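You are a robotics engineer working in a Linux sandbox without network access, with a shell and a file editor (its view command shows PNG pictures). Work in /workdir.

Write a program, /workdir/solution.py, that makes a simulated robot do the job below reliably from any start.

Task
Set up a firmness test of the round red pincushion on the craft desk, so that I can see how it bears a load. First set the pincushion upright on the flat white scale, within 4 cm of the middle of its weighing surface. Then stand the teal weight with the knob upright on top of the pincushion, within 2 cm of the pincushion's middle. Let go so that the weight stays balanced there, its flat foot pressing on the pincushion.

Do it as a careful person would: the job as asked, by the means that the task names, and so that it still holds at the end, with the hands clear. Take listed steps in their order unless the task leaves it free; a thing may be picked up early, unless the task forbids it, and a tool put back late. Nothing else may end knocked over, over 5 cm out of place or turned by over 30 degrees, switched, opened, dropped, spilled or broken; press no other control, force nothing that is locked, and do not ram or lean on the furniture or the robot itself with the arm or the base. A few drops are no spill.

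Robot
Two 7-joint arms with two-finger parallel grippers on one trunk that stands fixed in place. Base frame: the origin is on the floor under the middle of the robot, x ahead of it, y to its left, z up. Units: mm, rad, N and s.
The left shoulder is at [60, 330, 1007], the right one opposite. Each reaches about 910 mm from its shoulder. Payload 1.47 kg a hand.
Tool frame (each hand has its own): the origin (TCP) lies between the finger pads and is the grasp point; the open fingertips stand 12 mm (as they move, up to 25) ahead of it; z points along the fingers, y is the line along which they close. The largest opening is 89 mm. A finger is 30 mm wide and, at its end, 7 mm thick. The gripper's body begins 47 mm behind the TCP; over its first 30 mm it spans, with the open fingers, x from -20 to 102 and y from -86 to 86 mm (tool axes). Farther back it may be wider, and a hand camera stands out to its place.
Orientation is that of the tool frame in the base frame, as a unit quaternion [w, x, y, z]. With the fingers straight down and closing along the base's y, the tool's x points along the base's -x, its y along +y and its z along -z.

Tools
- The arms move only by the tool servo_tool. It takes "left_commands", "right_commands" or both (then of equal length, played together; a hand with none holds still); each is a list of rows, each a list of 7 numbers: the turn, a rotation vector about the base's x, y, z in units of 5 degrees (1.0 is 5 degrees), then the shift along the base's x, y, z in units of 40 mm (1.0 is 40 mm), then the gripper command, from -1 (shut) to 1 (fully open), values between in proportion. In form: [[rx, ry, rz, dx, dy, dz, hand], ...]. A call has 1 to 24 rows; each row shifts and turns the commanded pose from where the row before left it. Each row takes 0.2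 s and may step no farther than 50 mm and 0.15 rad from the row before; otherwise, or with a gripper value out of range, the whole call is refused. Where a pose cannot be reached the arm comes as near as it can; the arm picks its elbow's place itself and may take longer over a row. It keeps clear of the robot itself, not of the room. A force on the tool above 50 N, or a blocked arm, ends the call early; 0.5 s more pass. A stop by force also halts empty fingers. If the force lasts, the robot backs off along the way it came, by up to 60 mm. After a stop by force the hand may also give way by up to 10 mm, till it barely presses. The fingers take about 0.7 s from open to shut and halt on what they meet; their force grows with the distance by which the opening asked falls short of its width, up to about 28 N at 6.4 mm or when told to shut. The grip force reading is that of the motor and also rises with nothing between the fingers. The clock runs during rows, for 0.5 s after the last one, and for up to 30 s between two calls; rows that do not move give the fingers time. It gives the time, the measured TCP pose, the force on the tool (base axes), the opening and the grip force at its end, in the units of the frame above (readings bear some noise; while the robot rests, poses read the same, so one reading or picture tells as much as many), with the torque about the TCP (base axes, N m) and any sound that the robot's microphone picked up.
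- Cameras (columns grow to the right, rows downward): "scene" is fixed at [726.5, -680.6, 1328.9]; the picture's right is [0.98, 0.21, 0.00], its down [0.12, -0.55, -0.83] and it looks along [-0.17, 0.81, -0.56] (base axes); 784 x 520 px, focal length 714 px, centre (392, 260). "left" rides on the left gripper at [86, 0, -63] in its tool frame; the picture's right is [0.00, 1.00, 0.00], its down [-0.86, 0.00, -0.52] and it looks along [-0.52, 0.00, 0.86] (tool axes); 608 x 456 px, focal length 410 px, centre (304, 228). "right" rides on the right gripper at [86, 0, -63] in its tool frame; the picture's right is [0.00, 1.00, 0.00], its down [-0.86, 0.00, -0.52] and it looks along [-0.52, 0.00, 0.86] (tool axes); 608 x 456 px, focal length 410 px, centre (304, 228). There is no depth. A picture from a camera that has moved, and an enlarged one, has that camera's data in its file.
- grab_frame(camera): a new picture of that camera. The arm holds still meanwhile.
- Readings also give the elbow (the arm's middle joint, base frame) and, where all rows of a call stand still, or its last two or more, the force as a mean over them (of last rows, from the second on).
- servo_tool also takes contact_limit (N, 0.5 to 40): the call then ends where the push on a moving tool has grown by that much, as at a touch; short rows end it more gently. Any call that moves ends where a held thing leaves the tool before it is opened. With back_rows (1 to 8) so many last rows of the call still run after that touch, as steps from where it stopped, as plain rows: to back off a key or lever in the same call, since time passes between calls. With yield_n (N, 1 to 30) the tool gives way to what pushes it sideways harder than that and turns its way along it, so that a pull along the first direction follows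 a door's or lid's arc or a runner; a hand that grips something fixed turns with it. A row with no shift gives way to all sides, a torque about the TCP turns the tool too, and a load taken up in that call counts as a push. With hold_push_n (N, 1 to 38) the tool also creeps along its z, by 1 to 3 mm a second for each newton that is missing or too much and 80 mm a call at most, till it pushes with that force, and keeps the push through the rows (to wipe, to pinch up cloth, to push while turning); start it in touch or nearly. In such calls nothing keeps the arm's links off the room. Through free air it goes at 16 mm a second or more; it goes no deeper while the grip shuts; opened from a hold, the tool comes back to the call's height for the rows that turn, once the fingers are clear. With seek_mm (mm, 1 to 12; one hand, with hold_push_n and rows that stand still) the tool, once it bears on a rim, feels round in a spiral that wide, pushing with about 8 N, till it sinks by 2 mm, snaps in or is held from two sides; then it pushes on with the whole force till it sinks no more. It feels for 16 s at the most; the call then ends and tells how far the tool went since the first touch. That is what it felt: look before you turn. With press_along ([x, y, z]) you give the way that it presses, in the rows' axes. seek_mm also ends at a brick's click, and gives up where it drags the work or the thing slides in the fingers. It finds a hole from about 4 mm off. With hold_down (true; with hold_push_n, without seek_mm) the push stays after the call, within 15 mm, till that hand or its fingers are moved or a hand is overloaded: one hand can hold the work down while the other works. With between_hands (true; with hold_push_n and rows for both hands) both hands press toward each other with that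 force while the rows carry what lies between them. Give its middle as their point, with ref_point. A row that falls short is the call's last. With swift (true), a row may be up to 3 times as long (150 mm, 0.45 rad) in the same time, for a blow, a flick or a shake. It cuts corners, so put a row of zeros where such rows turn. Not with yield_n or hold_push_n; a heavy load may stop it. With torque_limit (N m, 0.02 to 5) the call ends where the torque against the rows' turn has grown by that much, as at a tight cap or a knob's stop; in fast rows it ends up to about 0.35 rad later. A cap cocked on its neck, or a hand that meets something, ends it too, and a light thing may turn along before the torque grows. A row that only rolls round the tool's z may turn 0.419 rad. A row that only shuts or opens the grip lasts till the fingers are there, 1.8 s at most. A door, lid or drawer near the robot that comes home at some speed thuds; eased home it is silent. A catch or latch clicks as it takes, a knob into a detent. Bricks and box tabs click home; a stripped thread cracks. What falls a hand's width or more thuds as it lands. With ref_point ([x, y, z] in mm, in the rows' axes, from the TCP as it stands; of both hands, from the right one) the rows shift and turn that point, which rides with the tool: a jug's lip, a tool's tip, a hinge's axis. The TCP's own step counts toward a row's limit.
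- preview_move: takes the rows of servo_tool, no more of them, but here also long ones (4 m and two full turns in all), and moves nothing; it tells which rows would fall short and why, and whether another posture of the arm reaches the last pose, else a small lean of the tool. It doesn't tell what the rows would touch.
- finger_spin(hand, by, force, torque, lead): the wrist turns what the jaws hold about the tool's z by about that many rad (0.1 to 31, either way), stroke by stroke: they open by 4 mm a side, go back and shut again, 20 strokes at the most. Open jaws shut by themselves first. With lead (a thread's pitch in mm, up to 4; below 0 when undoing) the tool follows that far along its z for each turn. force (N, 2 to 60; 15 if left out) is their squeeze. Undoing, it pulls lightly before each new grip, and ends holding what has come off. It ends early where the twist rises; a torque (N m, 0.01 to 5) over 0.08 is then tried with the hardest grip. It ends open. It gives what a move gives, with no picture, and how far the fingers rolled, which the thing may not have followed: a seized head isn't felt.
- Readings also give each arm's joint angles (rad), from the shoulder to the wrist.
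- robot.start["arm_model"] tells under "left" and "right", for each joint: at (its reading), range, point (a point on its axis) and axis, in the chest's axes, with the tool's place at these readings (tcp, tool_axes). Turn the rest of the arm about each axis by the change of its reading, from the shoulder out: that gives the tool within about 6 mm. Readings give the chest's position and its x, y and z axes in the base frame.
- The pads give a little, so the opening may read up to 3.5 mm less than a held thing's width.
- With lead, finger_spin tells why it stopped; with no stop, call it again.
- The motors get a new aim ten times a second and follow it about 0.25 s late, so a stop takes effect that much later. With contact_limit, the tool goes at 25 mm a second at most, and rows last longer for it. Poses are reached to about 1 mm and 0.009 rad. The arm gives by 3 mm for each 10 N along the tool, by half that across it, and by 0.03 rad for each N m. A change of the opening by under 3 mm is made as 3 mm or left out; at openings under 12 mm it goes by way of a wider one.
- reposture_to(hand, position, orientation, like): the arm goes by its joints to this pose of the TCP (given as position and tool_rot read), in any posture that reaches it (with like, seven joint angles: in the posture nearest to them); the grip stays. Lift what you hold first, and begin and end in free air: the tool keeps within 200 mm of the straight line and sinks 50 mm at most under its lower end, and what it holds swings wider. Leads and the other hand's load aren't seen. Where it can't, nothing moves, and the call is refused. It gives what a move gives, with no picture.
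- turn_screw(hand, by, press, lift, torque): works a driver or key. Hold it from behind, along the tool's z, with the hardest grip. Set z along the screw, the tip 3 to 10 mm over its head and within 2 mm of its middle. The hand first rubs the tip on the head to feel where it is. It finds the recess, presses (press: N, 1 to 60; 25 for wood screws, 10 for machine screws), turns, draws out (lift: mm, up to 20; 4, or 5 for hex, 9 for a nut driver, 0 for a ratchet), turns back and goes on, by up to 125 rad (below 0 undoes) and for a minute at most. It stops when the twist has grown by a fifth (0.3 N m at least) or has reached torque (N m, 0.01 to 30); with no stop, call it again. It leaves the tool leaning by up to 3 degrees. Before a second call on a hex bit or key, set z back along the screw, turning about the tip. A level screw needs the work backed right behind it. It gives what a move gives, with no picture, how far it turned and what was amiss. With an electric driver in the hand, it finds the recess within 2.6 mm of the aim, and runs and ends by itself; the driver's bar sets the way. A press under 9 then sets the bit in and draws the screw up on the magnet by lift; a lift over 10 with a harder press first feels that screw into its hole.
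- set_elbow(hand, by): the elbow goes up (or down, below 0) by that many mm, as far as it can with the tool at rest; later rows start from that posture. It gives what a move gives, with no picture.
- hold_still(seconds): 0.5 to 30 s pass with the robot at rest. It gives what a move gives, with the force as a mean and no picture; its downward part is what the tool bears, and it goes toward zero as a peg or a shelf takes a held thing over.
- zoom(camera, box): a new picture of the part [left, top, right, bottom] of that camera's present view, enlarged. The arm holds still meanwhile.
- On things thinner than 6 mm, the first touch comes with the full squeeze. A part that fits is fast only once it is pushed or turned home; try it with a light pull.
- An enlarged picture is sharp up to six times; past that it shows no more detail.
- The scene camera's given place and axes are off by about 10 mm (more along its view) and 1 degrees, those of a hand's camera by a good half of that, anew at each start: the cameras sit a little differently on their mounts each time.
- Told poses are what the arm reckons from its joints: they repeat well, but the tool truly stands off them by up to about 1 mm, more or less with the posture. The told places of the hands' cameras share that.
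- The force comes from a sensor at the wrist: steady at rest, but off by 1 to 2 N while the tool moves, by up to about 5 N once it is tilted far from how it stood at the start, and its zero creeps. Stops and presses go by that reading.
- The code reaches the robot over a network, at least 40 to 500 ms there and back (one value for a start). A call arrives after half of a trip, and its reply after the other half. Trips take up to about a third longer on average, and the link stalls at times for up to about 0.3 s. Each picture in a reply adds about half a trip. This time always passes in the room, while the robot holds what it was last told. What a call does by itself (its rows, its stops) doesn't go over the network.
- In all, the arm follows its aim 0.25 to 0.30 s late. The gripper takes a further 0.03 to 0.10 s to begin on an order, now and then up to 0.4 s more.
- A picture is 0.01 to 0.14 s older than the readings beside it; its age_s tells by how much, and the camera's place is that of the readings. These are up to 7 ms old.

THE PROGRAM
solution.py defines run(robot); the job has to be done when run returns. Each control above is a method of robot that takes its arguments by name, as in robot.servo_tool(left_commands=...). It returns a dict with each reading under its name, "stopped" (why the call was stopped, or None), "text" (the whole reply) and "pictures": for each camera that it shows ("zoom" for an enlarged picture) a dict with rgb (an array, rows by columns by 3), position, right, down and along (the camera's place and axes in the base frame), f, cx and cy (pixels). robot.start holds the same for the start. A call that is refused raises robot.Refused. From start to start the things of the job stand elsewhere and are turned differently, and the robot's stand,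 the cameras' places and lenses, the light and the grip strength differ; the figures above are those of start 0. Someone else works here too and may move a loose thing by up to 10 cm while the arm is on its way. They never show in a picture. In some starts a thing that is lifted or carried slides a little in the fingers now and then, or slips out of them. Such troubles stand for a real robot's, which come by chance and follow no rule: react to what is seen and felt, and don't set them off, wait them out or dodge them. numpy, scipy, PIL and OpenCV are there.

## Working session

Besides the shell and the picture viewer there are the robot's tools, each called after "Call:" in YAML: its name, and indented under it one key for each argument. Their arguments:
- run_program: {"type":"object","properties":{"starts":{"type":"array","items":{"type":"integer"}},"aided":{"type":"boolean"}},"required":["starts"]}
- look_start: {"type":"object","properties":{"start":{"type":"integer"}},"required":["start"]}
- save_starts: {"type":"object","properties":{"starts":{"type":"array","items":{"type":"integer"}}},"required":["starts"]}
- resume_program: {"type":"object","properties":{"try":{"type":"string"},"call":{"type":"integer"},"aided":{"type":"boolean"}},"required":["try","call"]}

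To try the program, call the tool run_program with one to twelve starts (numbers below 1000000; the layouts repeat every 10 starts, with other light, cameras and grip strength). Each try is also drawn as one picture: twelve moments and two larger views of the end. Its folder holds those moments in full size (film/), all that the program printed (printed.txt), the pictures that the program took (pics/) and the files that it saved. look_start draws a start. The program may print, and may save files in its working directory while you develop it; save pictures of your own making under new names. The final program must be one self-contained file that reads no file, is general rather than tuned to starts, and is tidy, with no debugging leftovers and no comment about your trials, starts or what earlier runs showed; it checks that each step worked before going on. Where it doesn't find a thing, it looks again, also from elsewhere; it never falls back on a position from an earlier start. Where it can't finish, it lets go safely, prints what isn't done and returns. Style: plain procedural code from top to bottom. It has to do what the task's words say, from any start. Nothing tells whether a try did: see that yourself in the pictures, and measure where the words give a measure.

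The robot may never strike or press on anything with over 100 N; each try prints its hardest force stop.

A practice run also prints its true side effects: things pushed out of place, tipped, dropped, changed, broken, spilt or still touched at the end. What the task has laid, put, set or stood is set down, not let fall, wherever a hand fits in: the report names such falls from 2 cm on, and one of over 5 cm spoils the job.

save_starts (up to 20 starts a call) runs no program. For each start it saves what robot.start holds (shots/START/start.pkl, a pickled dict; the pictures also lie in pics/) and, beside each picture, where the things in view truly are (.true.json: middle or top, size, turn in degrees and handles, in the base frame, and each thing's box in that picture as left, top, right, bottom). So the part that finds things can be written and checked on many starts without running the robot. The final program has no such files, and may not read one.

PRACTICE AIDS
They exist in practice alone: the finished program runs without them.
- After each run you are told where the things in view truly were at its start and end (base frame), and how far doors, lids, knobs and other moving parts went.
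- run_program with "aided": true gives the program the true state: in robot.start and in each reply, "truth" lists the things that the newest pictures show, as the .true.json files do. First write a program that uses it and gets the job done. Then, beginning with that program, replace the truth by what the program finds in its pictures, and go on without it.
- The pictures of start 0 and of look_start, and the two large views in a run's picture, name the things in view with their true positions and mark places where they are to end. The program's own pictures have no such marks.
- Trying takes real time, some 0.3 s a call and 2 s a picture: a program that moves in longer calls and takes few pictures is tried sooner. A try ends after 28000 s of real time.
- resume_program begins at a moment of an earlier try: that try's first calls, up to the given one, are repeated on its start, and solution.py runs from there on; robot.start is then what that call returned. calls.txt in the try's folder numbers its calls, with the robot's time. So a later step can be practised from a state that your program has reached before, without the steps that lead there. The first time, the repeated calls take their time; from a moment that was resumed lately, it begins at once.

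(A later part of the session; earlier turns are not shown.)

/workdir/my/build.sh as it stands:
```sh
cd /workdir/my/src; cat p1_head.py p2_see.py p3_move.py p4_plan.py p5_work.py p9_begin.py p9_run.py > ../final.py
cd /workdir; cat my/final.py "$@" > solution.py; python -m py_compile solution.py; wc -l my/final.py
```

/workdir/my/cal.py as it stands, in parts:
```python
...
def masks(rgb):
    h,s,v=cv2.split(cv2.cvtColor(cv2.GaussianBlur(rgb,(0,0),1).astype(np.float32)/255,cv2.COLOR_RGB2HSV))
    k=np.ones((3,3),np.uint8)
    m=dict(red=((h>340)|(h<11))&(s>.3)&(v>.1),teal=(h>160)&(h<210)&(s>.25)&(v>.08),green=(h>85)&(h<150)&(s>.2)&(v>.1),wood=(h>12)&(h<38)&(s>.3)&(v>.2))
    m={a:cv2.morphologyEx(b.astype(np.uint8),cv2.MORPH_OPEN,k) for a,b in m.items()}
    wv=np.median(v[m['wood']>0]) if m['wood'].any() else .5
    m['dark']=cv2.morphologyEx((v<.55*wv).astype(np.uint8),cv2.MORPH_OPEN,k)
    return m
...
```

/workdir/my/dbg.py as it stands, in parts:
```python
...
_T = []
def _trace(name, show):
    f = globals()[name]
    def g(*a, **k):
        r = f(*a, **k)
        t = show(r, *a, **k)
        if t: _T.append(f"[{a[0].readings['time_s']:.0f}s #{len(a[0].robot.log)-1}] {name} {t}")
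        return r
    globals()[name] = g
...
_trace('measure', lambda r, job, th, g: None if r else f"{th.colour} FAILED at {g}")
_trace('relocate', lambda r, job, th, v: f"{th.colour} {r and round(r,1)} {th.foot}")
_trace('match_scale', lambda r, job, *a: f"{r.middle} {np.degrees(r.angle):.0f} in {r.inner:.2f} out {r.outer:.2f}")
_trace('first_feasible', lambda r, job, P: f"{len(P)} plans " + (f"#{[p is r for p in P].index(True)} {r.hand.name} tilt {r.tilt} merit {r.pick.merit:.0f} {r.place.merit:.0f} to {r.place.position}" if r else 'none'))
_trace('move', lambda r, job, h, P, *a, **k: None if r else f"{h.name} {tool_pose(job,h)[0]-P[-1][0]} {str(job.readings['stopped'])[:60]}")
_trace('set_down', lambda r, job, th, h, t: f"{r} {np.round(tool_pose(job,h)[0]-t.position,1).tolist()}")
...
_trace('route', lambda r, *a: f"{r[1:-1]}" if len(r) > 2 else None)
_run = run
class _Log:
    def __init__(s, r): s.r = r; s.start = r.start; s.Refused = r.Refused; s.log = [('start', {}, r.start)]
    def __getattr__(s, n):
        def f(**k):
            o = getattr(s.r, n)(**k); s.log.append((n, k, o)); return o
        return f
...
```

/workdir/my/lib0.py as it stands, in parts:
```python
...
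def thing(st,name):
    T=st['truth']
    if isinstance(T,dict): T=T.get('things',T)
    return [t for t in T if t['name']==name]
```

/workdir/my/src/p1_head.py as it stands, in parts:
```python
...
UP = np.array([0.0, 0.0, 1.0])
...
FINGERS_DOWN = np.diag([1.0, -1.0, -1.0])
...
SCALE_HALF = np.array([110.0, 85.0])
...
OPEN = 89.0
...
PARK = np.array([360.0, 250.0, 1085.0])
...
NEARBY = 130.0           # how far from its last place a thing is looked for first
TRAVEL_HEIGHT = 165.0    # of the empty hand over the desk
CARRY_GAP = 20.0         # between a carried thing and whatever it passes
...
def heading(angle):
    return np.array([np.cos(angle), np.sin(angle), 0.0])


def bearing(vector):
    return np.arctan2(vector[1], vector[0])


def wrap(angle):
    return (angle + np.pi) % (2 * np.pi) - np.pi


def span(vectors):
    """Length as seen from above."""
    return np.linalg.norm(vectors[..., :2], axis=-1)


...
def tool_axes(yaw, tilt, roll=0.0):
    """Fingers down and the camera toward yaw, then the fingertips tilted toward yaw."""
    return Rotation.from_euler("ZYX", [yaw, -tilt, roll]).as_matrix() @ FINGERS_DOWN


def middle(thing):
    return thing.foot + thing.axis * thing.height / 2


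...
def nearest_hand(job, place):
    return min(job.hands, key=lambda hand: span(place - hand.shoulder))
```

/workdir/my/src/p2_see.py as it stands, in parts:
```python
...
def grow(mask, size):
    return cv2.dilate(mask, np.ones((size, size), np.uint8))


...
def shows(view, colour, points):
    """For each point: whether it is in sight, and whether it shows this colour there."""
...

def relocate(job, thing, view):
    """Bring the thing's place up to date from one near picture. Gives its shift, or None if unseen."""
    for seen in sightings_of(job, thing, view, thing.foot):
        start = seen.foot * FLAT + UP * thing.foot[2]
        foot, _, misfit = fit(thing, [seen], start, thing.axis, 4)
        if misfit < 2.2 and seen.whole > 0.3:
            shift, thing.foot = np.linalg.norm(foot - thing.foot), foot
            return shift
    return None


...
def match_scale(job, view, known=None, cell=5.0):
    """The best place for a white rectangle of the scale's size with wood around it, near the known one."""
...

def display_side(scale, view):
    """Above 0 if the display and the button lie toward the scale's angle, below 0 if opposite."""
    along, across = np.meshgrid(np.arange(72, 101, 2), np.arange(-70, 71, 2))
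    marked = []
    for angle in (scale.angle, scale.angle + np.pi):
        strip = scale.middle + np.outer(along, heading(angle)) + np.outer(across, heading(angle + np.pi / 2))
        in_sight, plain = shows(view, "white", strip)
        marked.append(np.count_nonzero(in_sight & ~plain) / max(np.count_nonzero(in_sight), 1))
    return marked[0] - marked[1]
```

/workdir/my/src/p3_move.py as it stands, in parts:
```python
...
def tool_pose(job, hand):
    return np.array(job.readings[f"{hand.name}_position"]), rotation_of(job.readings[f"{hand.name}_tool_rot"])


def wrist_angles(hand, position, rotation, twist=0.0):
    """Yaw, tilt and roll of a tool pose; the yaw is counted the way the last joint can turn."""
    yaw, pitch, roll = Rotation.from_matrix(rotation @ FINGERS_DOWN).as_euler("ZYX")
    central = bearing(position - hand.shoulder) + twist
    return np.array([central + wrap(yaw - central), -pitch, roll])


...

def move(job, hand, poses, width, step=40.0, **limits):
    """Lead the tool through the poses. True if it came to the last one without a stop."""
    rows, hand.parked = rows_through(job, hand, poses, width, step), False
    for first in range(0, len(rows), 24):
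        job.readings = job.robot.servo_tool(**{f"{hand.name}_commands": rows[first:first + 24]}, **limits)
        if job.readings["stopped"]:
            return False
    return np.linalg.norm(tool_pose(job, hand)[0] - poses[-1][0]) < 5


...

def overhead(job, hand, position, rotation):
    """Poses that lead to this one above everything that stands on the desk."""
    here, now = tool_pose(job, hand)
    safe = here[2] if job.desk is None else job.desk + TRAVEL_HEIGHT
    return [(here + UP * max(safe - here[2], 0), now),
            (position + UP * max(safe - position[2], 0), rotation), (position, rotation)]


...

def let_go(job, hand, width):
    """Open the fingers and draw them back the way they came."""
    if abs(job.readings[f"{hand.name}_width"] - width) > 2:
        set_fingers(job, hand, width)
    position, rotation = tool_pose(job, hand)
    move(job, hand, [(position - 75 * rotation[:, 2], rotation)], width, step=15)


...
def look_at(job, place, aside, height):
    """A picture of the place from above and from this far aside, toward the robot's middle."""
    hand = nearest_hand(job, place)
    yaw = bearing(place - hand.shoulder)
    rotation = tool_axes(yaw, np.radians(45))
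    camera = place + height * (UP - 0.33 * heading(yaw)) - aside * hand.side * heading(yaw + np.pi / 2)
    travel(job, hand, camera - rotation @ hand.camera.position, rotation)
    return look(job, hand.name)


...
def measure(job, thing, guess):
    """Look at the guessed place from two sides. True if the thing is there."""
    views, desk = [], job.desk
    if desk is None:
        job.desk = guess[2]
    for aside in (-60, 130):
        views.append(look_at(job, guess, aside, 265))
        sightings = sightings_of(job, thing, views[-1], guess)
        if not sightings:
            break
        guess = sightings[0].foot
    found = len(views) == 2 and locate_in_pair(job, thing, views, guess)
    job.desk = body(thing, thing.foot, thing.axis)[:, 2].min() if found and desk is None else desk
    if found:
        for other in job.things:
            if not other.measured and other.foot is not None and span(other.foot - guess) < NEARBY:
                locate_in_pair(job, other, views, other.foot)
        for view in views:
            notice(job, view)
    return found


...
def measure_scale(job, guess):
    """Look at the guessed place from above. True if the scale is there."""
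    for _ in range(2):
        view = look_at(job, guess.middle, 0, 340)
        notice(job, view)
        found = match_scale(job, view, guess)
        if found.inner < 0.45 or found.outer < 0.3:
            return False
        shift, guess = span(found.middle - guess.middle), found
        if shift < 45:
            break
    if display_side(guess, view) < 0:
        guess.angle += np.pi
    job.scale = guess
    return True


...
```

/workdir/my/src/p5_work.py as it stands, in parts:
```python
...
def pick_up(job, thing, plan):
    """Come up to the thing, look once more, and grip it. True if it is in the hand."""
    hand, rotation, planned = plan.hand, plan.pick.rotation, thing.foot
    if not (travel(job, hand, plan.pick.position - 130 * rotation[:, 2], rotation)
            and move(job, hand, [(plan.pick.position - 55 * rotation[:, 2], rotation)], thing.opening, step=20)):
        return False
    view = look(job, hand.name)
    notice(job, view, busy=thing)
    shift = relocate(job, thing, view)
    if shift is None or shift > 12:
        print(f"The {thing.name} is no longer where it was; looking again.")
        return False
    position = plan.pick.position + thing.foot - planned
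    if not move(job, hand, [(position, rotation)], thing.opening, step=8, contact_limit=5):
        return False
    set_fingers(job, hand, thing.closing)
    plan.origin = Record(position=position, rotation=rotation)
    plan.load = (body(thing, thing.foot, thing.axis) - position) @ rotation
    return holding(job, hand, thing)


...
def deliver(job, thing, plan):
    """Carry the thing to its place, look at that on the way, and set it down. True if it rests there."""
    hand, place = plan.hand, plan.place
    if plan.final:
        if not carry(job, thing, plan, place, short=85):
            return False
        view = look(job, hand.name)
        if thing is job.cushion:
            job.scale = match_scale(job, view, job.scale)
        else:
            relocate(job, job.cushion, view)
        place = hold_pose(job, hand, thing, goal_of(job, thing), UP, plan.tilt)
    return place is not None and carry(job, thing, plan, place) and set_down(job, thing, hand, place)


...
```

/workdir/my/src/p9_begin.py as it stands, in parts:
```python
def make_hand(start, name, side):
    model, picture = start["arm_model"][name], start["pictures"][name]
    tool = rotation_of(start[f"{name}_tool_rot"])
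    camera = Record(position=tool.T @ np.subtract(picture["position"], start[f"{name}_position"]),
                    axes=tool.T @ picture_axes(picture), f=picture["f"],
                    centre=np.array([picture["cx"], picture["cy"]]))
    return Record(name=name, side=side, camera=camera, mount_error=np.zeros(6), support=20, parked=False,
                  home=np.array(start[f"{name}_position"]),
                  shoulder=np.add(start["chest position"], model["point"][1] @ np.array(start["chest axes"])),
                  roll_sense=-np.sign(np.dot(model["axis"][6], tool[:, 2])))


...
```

View /workdir/my/z.png

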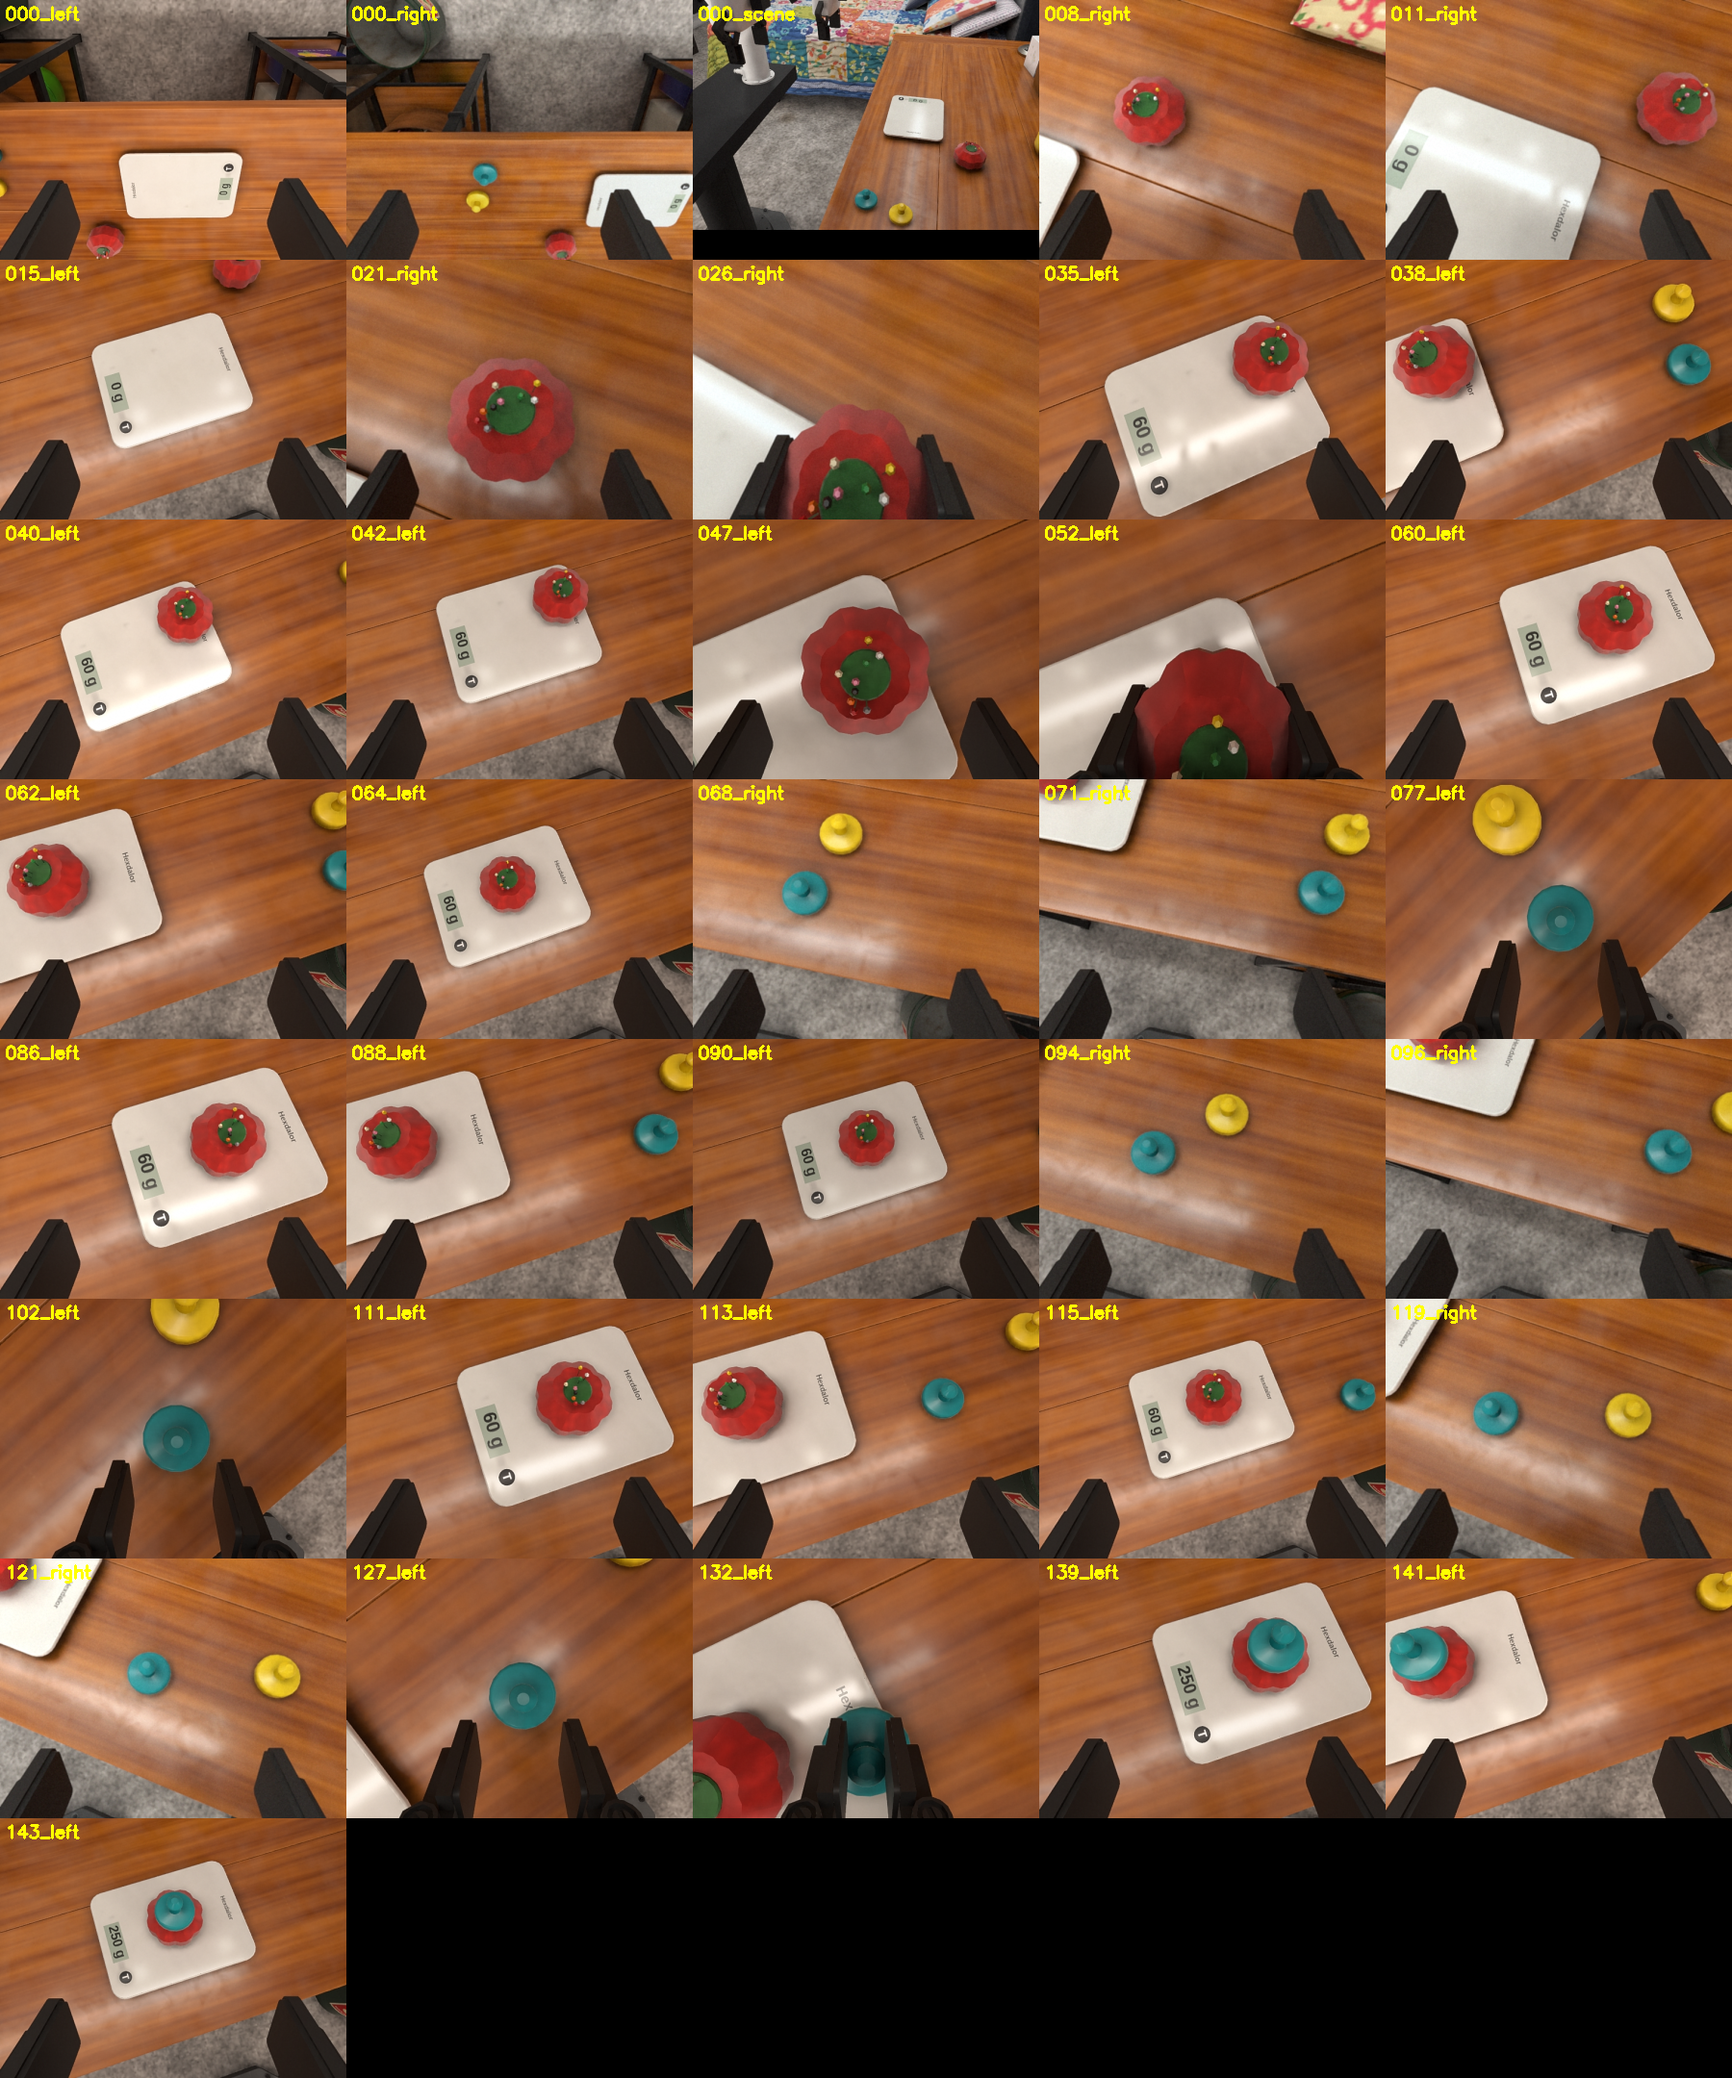

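```bash
cd /workdir; python -c "
import pickle,numpy as np
L=pickle.load(open('runs/006_start0/log.pkl','rb'))
for i in (94,95,97): print(i,L[i][0],len(list(L[i][1].values())[0])); print(L[i][2]['text'][:900] if i==97 else [L[i][2][k] for k in ('right_position','right_joint angles','left_position')])
for i,(n,k,o) in enumerate(L):
    if n=='servo_tool':
        h='left' if 'left_commands' in k else 'right'; print(i,h[0],np.round(o[h+'_position']).tolist(),np.round(o[h+'_joint angles'],1).tolist(),np.round(o[h+'_elbow']).tolist()) if i<60 and i%2==0 else None
"
```

```text
94 servo_tool 11
[[360.3, -250.7, 1085.2], [1.285, -0.094, -0.946, 1.761, 3.065, -1.438, -2.796], [359.6, 249.6, 1085.4]]
95 servo_tool 11
[[578.2, -193.4, 919.1], [2.714, -0.155, -2.32, 2.162, 2.288, -0.124, -2.356], [359.7, 249.7, 1085.2]]
97 servo_tool 7
time_s: 160.0
left_position: [359.7, 249.8, 1085.2]
left_tool_rot: [0.002, 1.0, 0.001, 0.001]
left_wrist_force: [0.0, 0.4, -0.1]
left_ft_torque: [-0.06, 0.0, 0.0]
left_width: 88.9
left_grip_force: 0.0
left_joint angles: [2.3, 0.846, -2.463, 2.185, 0.496, 1.665, -0.297]
left_elbow: [-44.1, 165.0, 1232.1]
right_position: [561.7, -154.4, 927.8]
right_tool_rot: [-0.073, 0.908, 0.173, 0.374]
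right_wrist_force: [3.6, -2.3, 0.2]
right_ft_torque: [0.23, 0.4, 0.38]
right_width: 88.9
right_grip_force: 0.0
right_joint angles: [3.047, -0.124, -2.606, 2.107, 2.606, -0.166, -2.613]
right_elbow: [143.1, -311.2, 1291.9]
right hand out of reach, approached as far as the arm can: row 3 (row 3: joint 1 at its end (1 is at the shoulder); short by 37.0 mm and 0.0 rad)
right joints allow a turn about the tool's z of: [6.109, -1.222]
chest position: [-0.0, 0.0, 1007.0]
chest axes: [[1.0, 0.0, 0.0], [0.0, 1.0, 
2 l [360.0, 250.0, 1085.0] [0.2, -0.6, 0.1, 2.2, 0.0, 1.5, 0.2] [-53.0, 343.0, 1282.0]
4 r [358.0, -249.0, 1084.0] [0.3, -0.6, -0.0, 2.2, -0.0, 1.5, 0.3] [-51.0, -362.0, 1282.0]
10 l [586.0, 163.0, 1025.0] [0.2, -0.1, 0.1, 2.4, 0.0, 0.1, 0.0] [69.0, 323.0, 1304.0]
12 l [360.0, 250.0, 1085.0] [0.2, -0.6, 0.1, 2.2, 0.0, 1.5, 0.2] [-54.0, 347.0, 1282.0]
14 r [760.0, -67.0, 876.0] [0.4, 0.7, 0.1, 1.7, 0.4, -0.2, -0.4] [278.0, -245.0, 1191.0]
18 r [853.0, -34.0, 791.0] [0.4, 1.3, -0.1, 1.0, 0.4, 0.0, -0.3] [330.0, -211.0, 1047.0]
22 r [723.0, 62.0, 810.0] [0.5, 0.9, 0.1, 1.6, 0.3, -0.2, -0.3] [289.0, -193.0, 1139.0]
24 r [674.0, 33.0, 858.0] [0.5, 0.7, 0.1, 1.9, 0.3, -0.3, -0.3] [257.0, -221.0, 1202.0]
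26 l [649.0, 158.0, 939.0] [-0.0, 0.2, 0.4, 2.2, 0.6, -0.1, -0.7] [175.0, 313.0, 1281.0]
28 l [577.0, -22.0, 942.0] [1.5, 0.4, -0.8, 2.2, 0.5, -0.0, -0.1] [112.0, 194.0, 1267.0]
30 l [599.0, 126.0, 1012.0] [2.3, 0.1, -1.9, 2.3, 0.5, 0.1, -0.4] [87.0, 286.0, 1300.0]
32 l [581.0, 168.0, 1014.0] [2.5, 0.2, -2.2, 2.4, 0.8, 0.1, -0.6] [54.0, 272.0, 1299.0]
36 l [700.0, 70.0, 858.0] [1.0, 0.7, -0.7, 1.7, 1.0, 0.4, -0.6] [210.0, 156.0, 1197.0]
38 l [722.0, 62.0, 808.0] [0.9, 0.9, -0.6, 1.6, 1.0, 0.4, -0.7] [239.0, 146.0, 1158.0]
40 l [722.0, 66.0, 829.0] [0.9, 0.9, -0.7, 1.6, 1.0, 0.5, -0.6] [233.0, 150.0, 1168.0]
42 l [700.0, 128.0, 830.0] [0.9, 0.7, -0.7, 1.8, 1.1, 0.4, -0.7] [221.0, 165.0, 1196.0]
44 l [700.0, 127.0, 810.0] [0.9, 0.8, -0.6, 1.8, 1.1, 0.4, -0.8] [228.0, 163.0, 1187.0]
46 l [618.0, 216.0, 939.0] [1.0, 0.1, -0.6, 2.2, 1.5, 0.0, -1.4] [134.0, 279.0, 1291.0]
48 l [562.0, 33.0, 941.0] [1.8, 0.4, -1.1, 2.2, 1.1, -0.0, -0.6] [80.0, 189.0, 1268.0]
50 l [578.0, 152.0, 1013.0] [2.4, 0.3, -2.0, 2.4, 1.0, 0.2, -0.8] [48.0, 250.0, 1293.0]
52 l [360.0, 249.0, 1085.0] [2.4, 0.8, -2.5, 2.2, 0.5, 1.6, -0.2] [-48.0, 180.0, 1240.0]
```

```bash
cd /workdir/my/src; python - <<'EOF'
p='p3_move.py'; s=open(p).read()
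a=s.index('def wrist_angles('); b=s.index('def move(')
s=s[:a]+'''def wrist_angles(hand, position, rotation):
    """Yaw, tilt and roll of a tool pose; the yaw lies within half a turn of the arm's own direction."""
    yaw, pitch, roll = Rotation.from_matrix(rotation @ FINGERS_DOWN).as_euler("ZYX")
    outward = bearing(position - hand.shoulder)
    return np.array([outward + wrap(yaw - outward), -pitch, roll])


def rows_through(job, hand, poses, width, step, turn=0.13):
    position, rotation = tool_pose(job, hand)
    angles, rows = wrist_angles(hand, position, rotation), []
    for end, end_rotation in poses:
        shift, change = end - position, wrist_angles(hand, end, end_rotation) - angles
        count = int(np.ceil(max(1, np.linalg.norm(shift) / step, np.abs(change).sum() / turn)))
        for k in range(1, count + 1):
            before, rotation = rotation, tool_axes(*(angles + change * k / count))
            turning = Rotation.from_matrix(rotation @ before.T).as_rotvec() / np.radians(5)
            rows.append([*turning.tolist(), *(shift / count / 40).tolist(), 2 * width / OPEN - 1])
        position, angles = end, angles + change
    return rows


'''+s[b:]
a=s.index('def overhead('); b=s.index('def let_go(')
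s=s[:a]+'''def swing(job, hand, position, rotation):
    """Take the empty hand to a pose over the top of everything, into a posture with the elbow up."""
    here, now = tool_pose(job, hand)
    safe = min(here[2], position[2]) if job.desk is None else job.desk + TRAVEL_HEIGHT
    if here[2] < safe - 5 or job.readings[f"{hand.name}_width"] < OPEN - 3:
        move(job, hand, [(here + UP * max(safe - here[2], 0), now)], OPEN)
    high, outward = position + UP * max(safe - position[2], 0), bearing(position - hand.shoulder)
    twist = wrist_angles(hand, position, rotation)[0] - outward
    like = [hand.senses[0] * outward, 0.3, 0.0, 2.0, 0.0, 0.6, hand.senses[1] * twist]
    hand.parked = False
    try:
        job.readings = job.robot.reposture_to(hand=hand.name, position=high.tolist(), like=[float(q) for q in like],
                                              orientation=np.roll(Rotation.from_matrix(rotation).as_quat(), 1).tolist())
    except job.robot.Refused:
        return move(job, hand, [(high, rotation), (position, rotation)], OPEN)
    if job.readings["stopped"]:
        return False
    return high[2] == position[2] or move(job, hand, [(position, rotation)], OPEN)


def park(job, hand):
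    if not hand.parked:
        swing(job, hand, PARK * [1, hand.side, 1], tool_axes(0, 0))
        hand.parked = True


def travel(job, hand, position, rotation):
    for other in job.hands:
        if other is not hand:
            park(job, other)
    return swing(job, hand, position, rotation)


'''+s[b:]
s=s.replace('''    hand = nearest_hand(job, place)
    yaw =''','''    at_work = [hand for hand in job.hands if not hand.parked and span(place - hand.shoulder) < 830]
    hand = at_work[0] if at_work else nearest_hand(job, place)
    yaw =''')
s=s.replace("for aside in (-60, 130):","for aside in (-80, 115):").replace("aside, 265)","aside, 275)")
s=s.replace("if display_side(guess, view) < 0:\n        guess.angle += np.pi","if display_side(guess, view) < -0.01:\n        guess.angle = wrap(guess.angle + np.pi)")
open(p,'w').write(s)

p='p2_see.py'; s=open(p).read()
a=s.index('def display_side(')
s=s[:a]+'''def on_scale(scale, along, across):
    """A grid of points on the scale's top, counted from its middle."""
    along, across = np.meshgrid(along, across)
    return scale.middle + np.outer(along, heading(scale.angle)) + np.outer(across, heading(scale.angle + np.pi / 2))


def display_side(scale, view):
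    """Above 0 if the display and the button lie toward the scale's angle, below 0 if opposite."""
    view.masks["covered"] = grow(view.masks["red"] | view.masks["teal"] | view.masks["wood"], 21)
    marked = []
    for end in (1, -1):
        strip = on_scale(scale, end * np.arange(72, 101, 2), np.arange(-70, 71, 2))
        in_sight, covered = shows(view, "covered", strip)
        marked.append(np.mean(in_sight & ~covered & ~shows(view, "white", strip)[1]))
    return marked[0] - marked[1]


def scale_gone(scale, view):
    """Whether bare desk shows where the scale ought to be."""
    top = on_scale(scale, *(np.arange(15 - half, half - 14, 5) for half in SCALE_HALF))
    return np.mean(shows(view, "wood", top)[1]) > 0.04


'''
s=s.replace('''def relocate(job, thing, view):''','''def relocate(job, thing, view, level_doubt):''').replace("start, thing.axis, 4)","start, thing.axis, level_doubt)")
open(p,'w').write(s)

p='p5_work.py'; s=open(p).read()
s=s.replace("shift = relocate(job, thing, view)","shift = relocate(job, thing, view, 4)")
s=s.replace('''        if thing is job.cushion:
            job.scale = match_scale(job, view, job.scale)
        else:
            relocate(job, job.cushion, view)
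''','''        if scale_gone(job.scale, view):
            return False
        if thing is job.weight:
            relocate(job, job.cushion, view, 0.5)
''').replace("short=85","short=78")
open(p,'w').write(s)

p='p9_begin.py'; s=open(p).read()
s=s.replace('''roll_sense=-np.sign(np.dot(model["axis"][6], tool[:, 2])))''','''senses=np.sign([model["axis"][0][2], -np.dot(model["axis"][6], tool[:, 2])]))''')
open(p,'w').write(s)
p='p1_head.py'; s=open(p).read()
s=s.replace("TRAVEL_HEIGHT = 165.0","TRAVEL_HEIGHT = 190.0")
open(p,'w').write(s)
p='../dbg.py'; s=open(p).read()
s=s.replace("lambda r, job, th, v: f\"{th.colour} {r and","lambda r, job, th, *v: f\"{th.colour} {r and")
s=s.replace("_run = run\n","""_trace('swing', lambda r, job, h, p, R: f"{h.name} {r} {tool_pose(job,h)[0]-p} {np.round(job.readings[h.name+'_joint angles'],1).tolist()}")\n_run = run\n""")
s=s.replace("o = getattr(s.r, n)(**k); s.log","""try: o = getattr(s.r, n)(**k)
            except s.Refused as e: _T.append(f'REFUSED {n} {e}'); raise
            s.log""")
s=s.replace("_trace('move', lambda r, job, h, P, *a, **k: None if r else","_trace('move', lambda r, job, h, P, *a, **k: None if r or (k.get('step')==3 and job.readings['stopped']) else")
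open(p,'w').write(s)
EOF
cd /workdir; bash my/build.sh my/dbg.py
```

```text
886 my/final.py
```

Call:
run_program:
  starts: [4,6]

```text
start 4: the program ran to its end; ended at 127 s after 80 calls; force stops 0; side effects: none; picture: runs/007_start4/film.png
truly, at the start (base frame, mm): pincushion middle [556.0, 737.0, 784.0], turned -38.0 degrees; yarn scale pan top [452.0, 638.0, 778.0], turned -135.0 degrees; pattern weight middle [501.0, 325.0, 779.0], turned 146.0 degrees; yarn scale middle [439.0, 651.0, 769.0], turned -135.0 degrees; yarn scale tare button middle [340.0, 673.0, 779.0], slid to -0.0 (shut 0.0, open 2.0); pattern weight middle [701.0, 389.0, 779.0], turned 45.0 degrees
truly, at the end (base frame, mm): pincushion middle [454.0, 639.0, 802.0], turned -37.0 degrees; yarn scale pan top [452.0, 638.0, 778.0], turned -135.0 degrees; pattern weight middle [453.0, 638.0, 845.0], turned -174.0 degrees
truly, parts that move: yarn scale tare button slides from 0 (shut) to 2 (open) mm: -0 at the start, -0 to -0 on the way, -0 at the end
The pincushion is no longer where it was; looking again.
Done: the pincushion stands on the scale, and the teal weight on the pincushion.

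start 6: the program ran to its end; ended at 145 s after 92 calls; force stops 0; side effects: none; picture: runs/007_start6/film.png
truly, at the start (base frame, mm): pincushion middle [841.0, -79.0, 784.0], turned 115.0 degrees; yarn scale pan top [824.0, 132.0, 778.0], turned -180.0 degrees; pattern weight middle [770.0, -298.0, 779.0], turned 138.0 degrees; yarn scale tare button middle [769.0, 236.0, 779.0], slid to -0.0 (shut 0.0, open 2.0); yarn scale middle [824.0, 150.0, 769.0], turned -180.0 degrees
truly, at the end (base frame, mm): pincushion middle [822.0, 132.0, 802.0], turned 135.0 degrees; yarn scale pan top [824.0, 132.0, 778.0], turned -180.0 degrees; pattern weight middle [822.0, 133.0, 845.0], turned 166.0 degrees
truly, parts that move: yarn scale tare button slides from 0 (shut) to 2 (open) mm: -0 at the start, -0 to -0 on the way, -0 at the end
Done: the pincushion stands on the scale, and the teal weight on the pincushion.
```

```bash
cd /workdir; cat runs/007_start4/trace.txt; echo; cat runs/007_start6/trace.txt
```

```text
[0s #0] match_scale [430. 650. 792.] -45 in 0.93 out 0.88
[4s #1] swing left True [-0.  0.  1.] [0.2, -0.6, 0.0, 2.2, 0.0, 1.5, 0.3]
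[8s #2] swing right True [-0. -0.  0.] [0.2, -0.6, 0.0, 2.2, 0.0, 1.5, 0.3]
[12s #4] swing left True [0. 1. 1.] [0.4, 0.0, -1.1, 2.4, 1.5, 0.0, -1.5]
[18s #8] swing left True [ 1. -0.  0.] [-1.6, 0.1, 1.0, 2.3, -1.6, 0.2, 1.7]
[18s #9] locate_in_pair red True [556. 737. 758.] lean 0
[22s #11] swing left True [-1.  1. -0.] [-0.5, -1.0, -0.2, 3.0, -0.4, 0.4, 0.3]
[22s #12] match_scale [440. 650. 776.] -45 in 0.91 out 0.96
[22s #13] first_feasible 11 plans #0 left tilt 30 merit 75 75 to [453. 637. 807.]
[26s #15] swing left True [-1. -0.  0.] [-0.6, 0.2, -0.0, 2.2, 0.0, 0.2, -0.0]
[28s #17] relocate red 79.3 [622. 692. 758.]
[28s #17] pick_up False w 88.8 f 0.0
[35s #21] swing left True [ 0.  0. -0.] [-1.6, 0.2, 1.1, 2.3, 1.2, -0.2, -1.3]
[41s #25] swing left True [-0.  1.  1.] [0.4, 0.2, -0.9, 2.2, -1.3, -0.1, 1.5]
[41s #26] locate_in_pair red True [621. 694. 759.] lean 0
[45s #28] swing left True [-1. -0. -0.] [-0.9, -0.9, 0.3, 3.0, 0.6, 0.3, -0.4]
[45s #29] match_scale [440. 650. 776.] 135 in 0.90 out 0.97
[45s #30] first_feasible 11 plans #0 left tilt 30 merit 75 75 to [453. 637. 807.]
[50s #32] swing left True [ 1. -0.  0.] [-0.8, 0.3, 0.2, 2.1, -0.2, 0.2, 0.1]
[51s #34] relocate red 1.6 [621. 693. 760.]
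[57s #36] pick_up True w 58.5 f 9.7
[64s #40] set_down True [-0.5, 0.3, 3.8]
[71s #44] swing left True [-0. -0. -0.] [-0.6, -0.6, -0.2, 2.9, 0.8, -0.0, -0.9]
[75s #47] swing left True [ 0. -0. -1.] [-0.8, -0.5, 0.3, 2.9, -0.8, 0.0, 1.0]
[75s #48] locate_in_pair red True [454. 639. 777.] lean 0
[78s #49] swing left True [-0. -0. -0.] [-0.9, -0.9, 0.3, 3.0, 0.6, 0.3, -0.4]
[78s #50] match_scale [440. 650. 776.] 135 in 0.72 out 0.97
[82s #52] swing left True [ 0.  0. -0.] [-0.2, -0.8, 0.1, 3.0, 1.1, 0.2, -1.1]
[89s #56] swing left True [-0. -0. -0.] [0.2, -0.7, 0.1, 3.0, -1.1, 0.2, 1.3]
[89s #57] locate_in_pair teal True [501. 325. 759.] lean 0
[89s #58] first_feasible 11 plans #0 left tilt 30 merit 75 75 to [452. 637. 873.]
[94s #61] swing left True [-0.  0. -0.] [0.0, -0.6, -0.0, 2.9, -0.0, 0.3, 0.0]
[96s #63] relocate teal 1.4 [500. 325. 760.]
[101s #65] pick_up True w 19.5 f 21.5
[104s #67] relocate red 0.7 [453. 638. 776.]
[110s #69] set_down True [-0.6, -0.9, 1.3]
[118s #74] swing left True [ 1.  0. -0.] [-0.6, -0.5, -0.2, 2.9, 0.8, -0.0, -0.9]
[121s #76] swing left True [-0.  0. -0.] [-0.8, -0.5, 0.3, 2.9, -0.8, 0.0, 1.1]
[121s #77] locate_in_pair red True [454. 639. 777.] lean 0
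[121s #77] locate_in_pair teal True [454. 638. 825.] lean 0
[124s #78] swing left True [-0.  0.  0.] [-0.9, -0.9, 0.3, 3.0, 0.6, 0.3, -0.4]
[124s #79] match_scale [440. 650. 776.] 135 in 0.72 out 0.97
[127s #80] swing left True [-0. -0.  0.] [0.2, -0.6, 0.0, 2.2, 0.0, 1.5, 0.3]

[0s #0] match_scale [845. 140. 779.] -90 in 0.90 out 0.92
[5s #1] swing left True [ 0. -0. -1.] [0.3, -0.6, 0.0, 2.2, 0.0, 1.5, 0.3]
[9s #2] swing right True [-0. -0. -0.] [0.3, -0.6, 0.0, 2.2, 0.0, 1.5, 0.3]
[12s #4] swing right True [-1.  0. -1.] [0.2, 0.6, 0.0, 1.7, 0.5, 0.1, -0.5]
[16s #8] swing right True [-0.  0.  1.] [0.6, 0.5, -0.2, 1.8, -0.5, 0.1, 0.6]
[16s #9] locate_in_pair red True [842. -80. 761.] lean 0
[16s #9] locate_in_pair yellow False [ 828. -189.  728.] lean 0
[21s #11] swing right True [0. 0. 0.] [0.3, -0.6, 0.0, 2.2, 0.0, 1.5, 0.3]
[24s #12] swing left True [ 0. -1.  0.] [-0.2, 0.3, 0.4, 1.9, -0.4, 0.2, 0.3]
[24s #13] match_scale [820. 150. 779.] -90 in 0.90 out 0.76
[24s #13] first_feasible 0 plans none
[27s #14] swing left True [-1. -0. -0.] [0.2, -0.6, 0.0, 2.2, 0.0, 1.5, 0.3]
[27s #15] first_feasible 7 plans #0 right tilt 35 merit 74 75 to [742. -60. 792.]
[31s #17] swing right True [ 0. -0.  1.] [0.3, 0.7, -0.0, 1.6, 0.0, 0.3, -0.0]
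[33s #19] relocate red 1.2 [842. -79. 761.]
[38s #21] pick_up True w 58.0 f 10.1
[43s #23] set_down True [0.6, 0.4, 1.8]
[50s #28] swing right True [0. 0. 0.] [-0.1, 0.3, 0.4, 2.2, 0.5, -0.1, -0.6]
[54s #32] swing right True [-1.  0.  0.] [1.1, 0.3, -0.6, 2.2, -0.3, -0.1, 0.6]
[54s #33] locate_in_pair red True [745. -59. 760.] lean 0
[58s #35] swing right True [-0.  0.  0.] [0.2, -0.6, 0.0, 2.2, 0.0, 1.5, 0.3]
[60s #36] swing left True [ 0. -0. -0.] [0.7, 0.2, -0.4, 2.0, 0.3, 0.1, -0.3]
[60s #37] match_scale [820. 150. 779.] 90 in 0.88 out 0.98
[60s #38] first_feasible 9 plans #0 left tilt 30 merit 75 75 to [820. 132. 810.]
[64s #40] swing left True [-0.  0.  1.] [0.5, 0.6, -0.0, 1.6, 0.0, 0.4, -0.0]
[65s #42] relocate red 2.4 [743. -59. 761.]
[70s #44] pick_up True w 58.8 f 10.2
[77s #48] set_down True [0.5, -0.2, 2.7]
[84s #52] swing left True [ 0. -2. -0.] [0.1, 0.4, 0.1, 1.9, 0.5, 0.0, -0.6]
[88s #55] swing left True [-1. -0. -0.] [0.7, 0.4, -0.3, 1.9, -0.4, 0.0, 0.6]
[88s #56] locate_in_pair red True [822. 132. 776.] lean 0
[90s #57] swing left True [ 0. -0.  0.] [0.7, 0.2, -0.4, 2.0, 0.4, 0.1, -0.3]
[90s #58] match_scale [820. 150. 779.] 90 in 0.72 out 0.96
[93s #59] swing left True [-0.  0.  1.] [0.3, -0.6, 0.0, 2.2, 0.0, 1.5, 0.3]
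[97s #61] swing right True [-0.  0. -1.] [-0.5, 0.3, 0.5, 2.3, -0.1, -0.2, -0.2]
[102s #65] swing right True [ 0. -0.  0.] [0.8, 0.3, -0.7, 2.2, -0.8, -0.1, 1.0]
[102s #66] locate_in_pair teal True [ 771. -298.  763.] lean 0
[102s #66] locate_in_pair yellow True [ 824. -221.  763.] lean 0
[102s #67] first_feasible 3 plans #0 right tilt 60 merit 75 60 to [813. 127. 869.]
[106s #70] swing right True [ 0. -0. -0.] [0.0, 0.5, 0.0, 2.4, 0.0, -0.8, -0.0]
[108s #72] relocate teal 1.2 [ 771. -299.  762.]
[113s #74] pick_up True w 20.1 f 20.9
[113s #74] route [[ 729. -209.    0.]]
[119s #76] relocate red 1.6 [824. 133. 776.]
[124s #78] set_down True [0.3, 0.3, 3.4]
[132s #82] swing right True [-0. -0. -0.] [0.3, -0.6, 0.0, 2.2, 0.0, 1.5, 0.3]
[136s #84] swing left True [-0.  0. -0.] [0.1, 0.4, 0.1, 1.9, 0.5, 0.0, -0.6]
[140s #88] swing left True [-1. -0.  0.] [0.7, 0.4, -0.3, 1.9, -0.3, 0.0, 0.5]
[140s #89] locate_in_pair red True [821. 133. 778.] lean 0
[140s #89] locate_in_pair teal True [822. 134. 826.] lean 0
[142s #90] swing left True [-1. -0. -0.] [0.7, 0.2, -0.4, 2.0, 0.4, 0.1, -0.3]
[142s #91] match_scale [820. 150. 779.] 90 in 0.73 out 0.96
[145s #92] swing left True [-0.  0.  0.] [0.3, -0.6, 0.0, 2.2, 0.0, 1.5, 0.3]
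```

View /workdir/runs/007_start4/film.png

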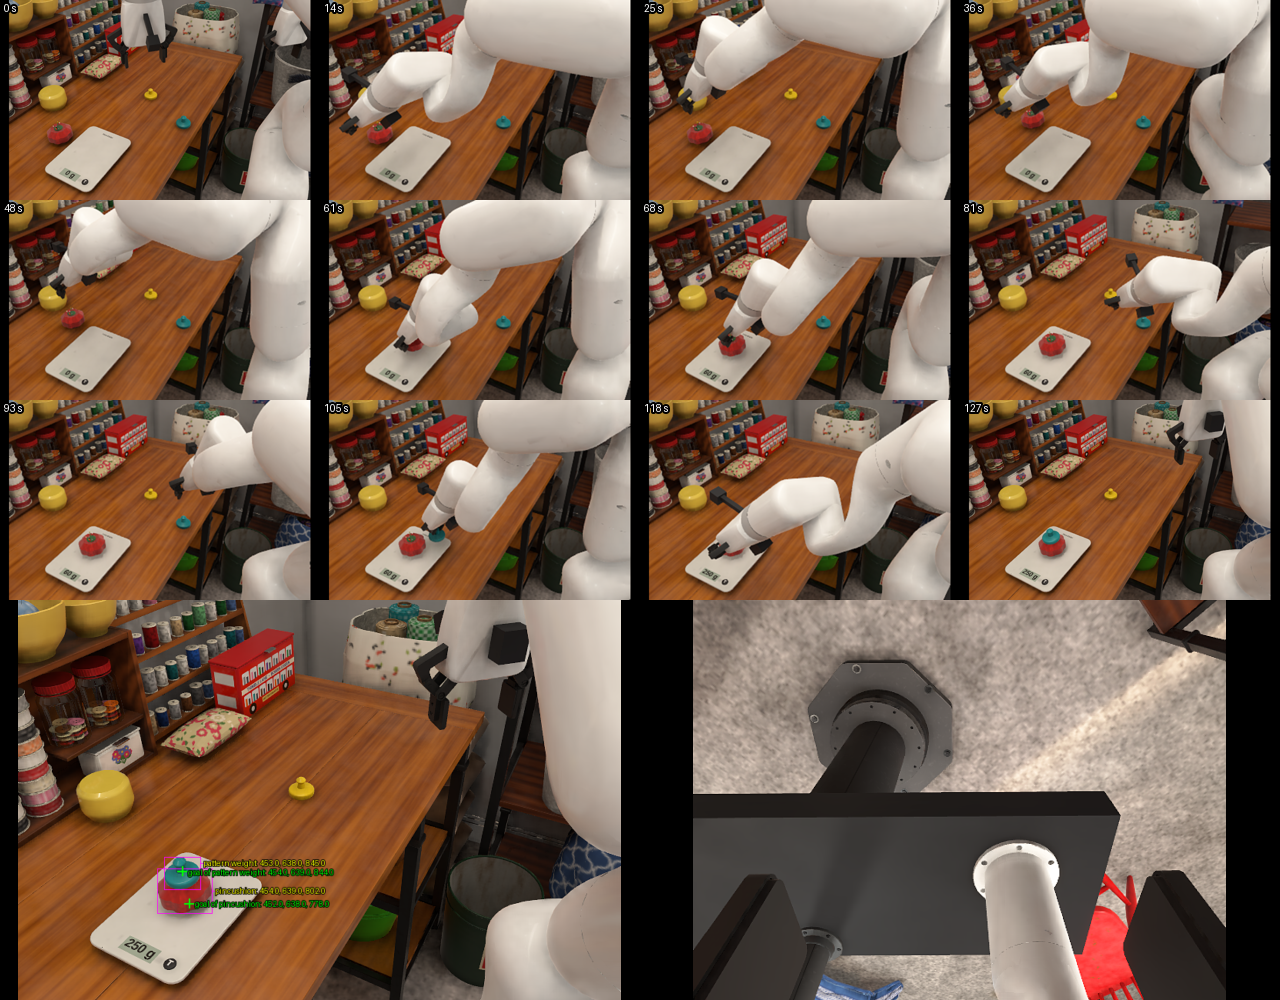

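```bash
cd /workdir/my/src; python - <<'EOF'
p='p3_move.py'; s=open(p).read()
s=s.replace('''    rotation = tool_axes(yaw, np.radians(45))
    camera = place + height * (UP - 0.33 * heading(yaw)) - aside * hand.side * heading(yaw + np.pi / 2)
''','''    rotation = tool_axes(yaw, np.radians(np.interp(span(place - hand.shoulder), [550, 760, 900], [15, 25, 45])))
    ray = rotation @ hand.camera.axes @ [0, -0.08, 1]
    camera = place + height * ray / ray[2] - aside * hand.side * heading(yaw + np.pi / 2)
''')
open(p,'w').write(s)
EOF
cd /workdir; bash my/build.sh my/dbg.py; cat > my/sum.py <<'EOF'
import sys,glob,re
for d in sorted(glob.glob(f'runs/{sys.argv[1]}_start*'),key=lambda s:int(s.split('start')[1])):
    print('==',d)
    for l in open(d+'/trace.txt').read().splitlines():
        l=re.sub(r'\s+',' ',l)
        if ' swing ' in l:
            q=eval(l[l.rindex('['):]); e=[abs(float(x)) for x in l.split('[')[2].split(']')[0].split()]
            if 'True' in l and abs(q[4])<1.3 and abs(q[2])<1.3 and q[3]<3 and max(e)<4: continue
        elif len(sys.argv)<3:
            if 'match_scale' in l or ('locate_in_pair' in l and 'lean 0' in l and ('True' in l or 'yellow' in l)) or 'pick_up True' in l: continue
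            m=re.search(r'relocate \w+ ([\d.]+)',l)
            if m and float(m.group(1))<4.5: continue
        print(' ',l[:150])
EOF
```

```text
887 my/final.py
```

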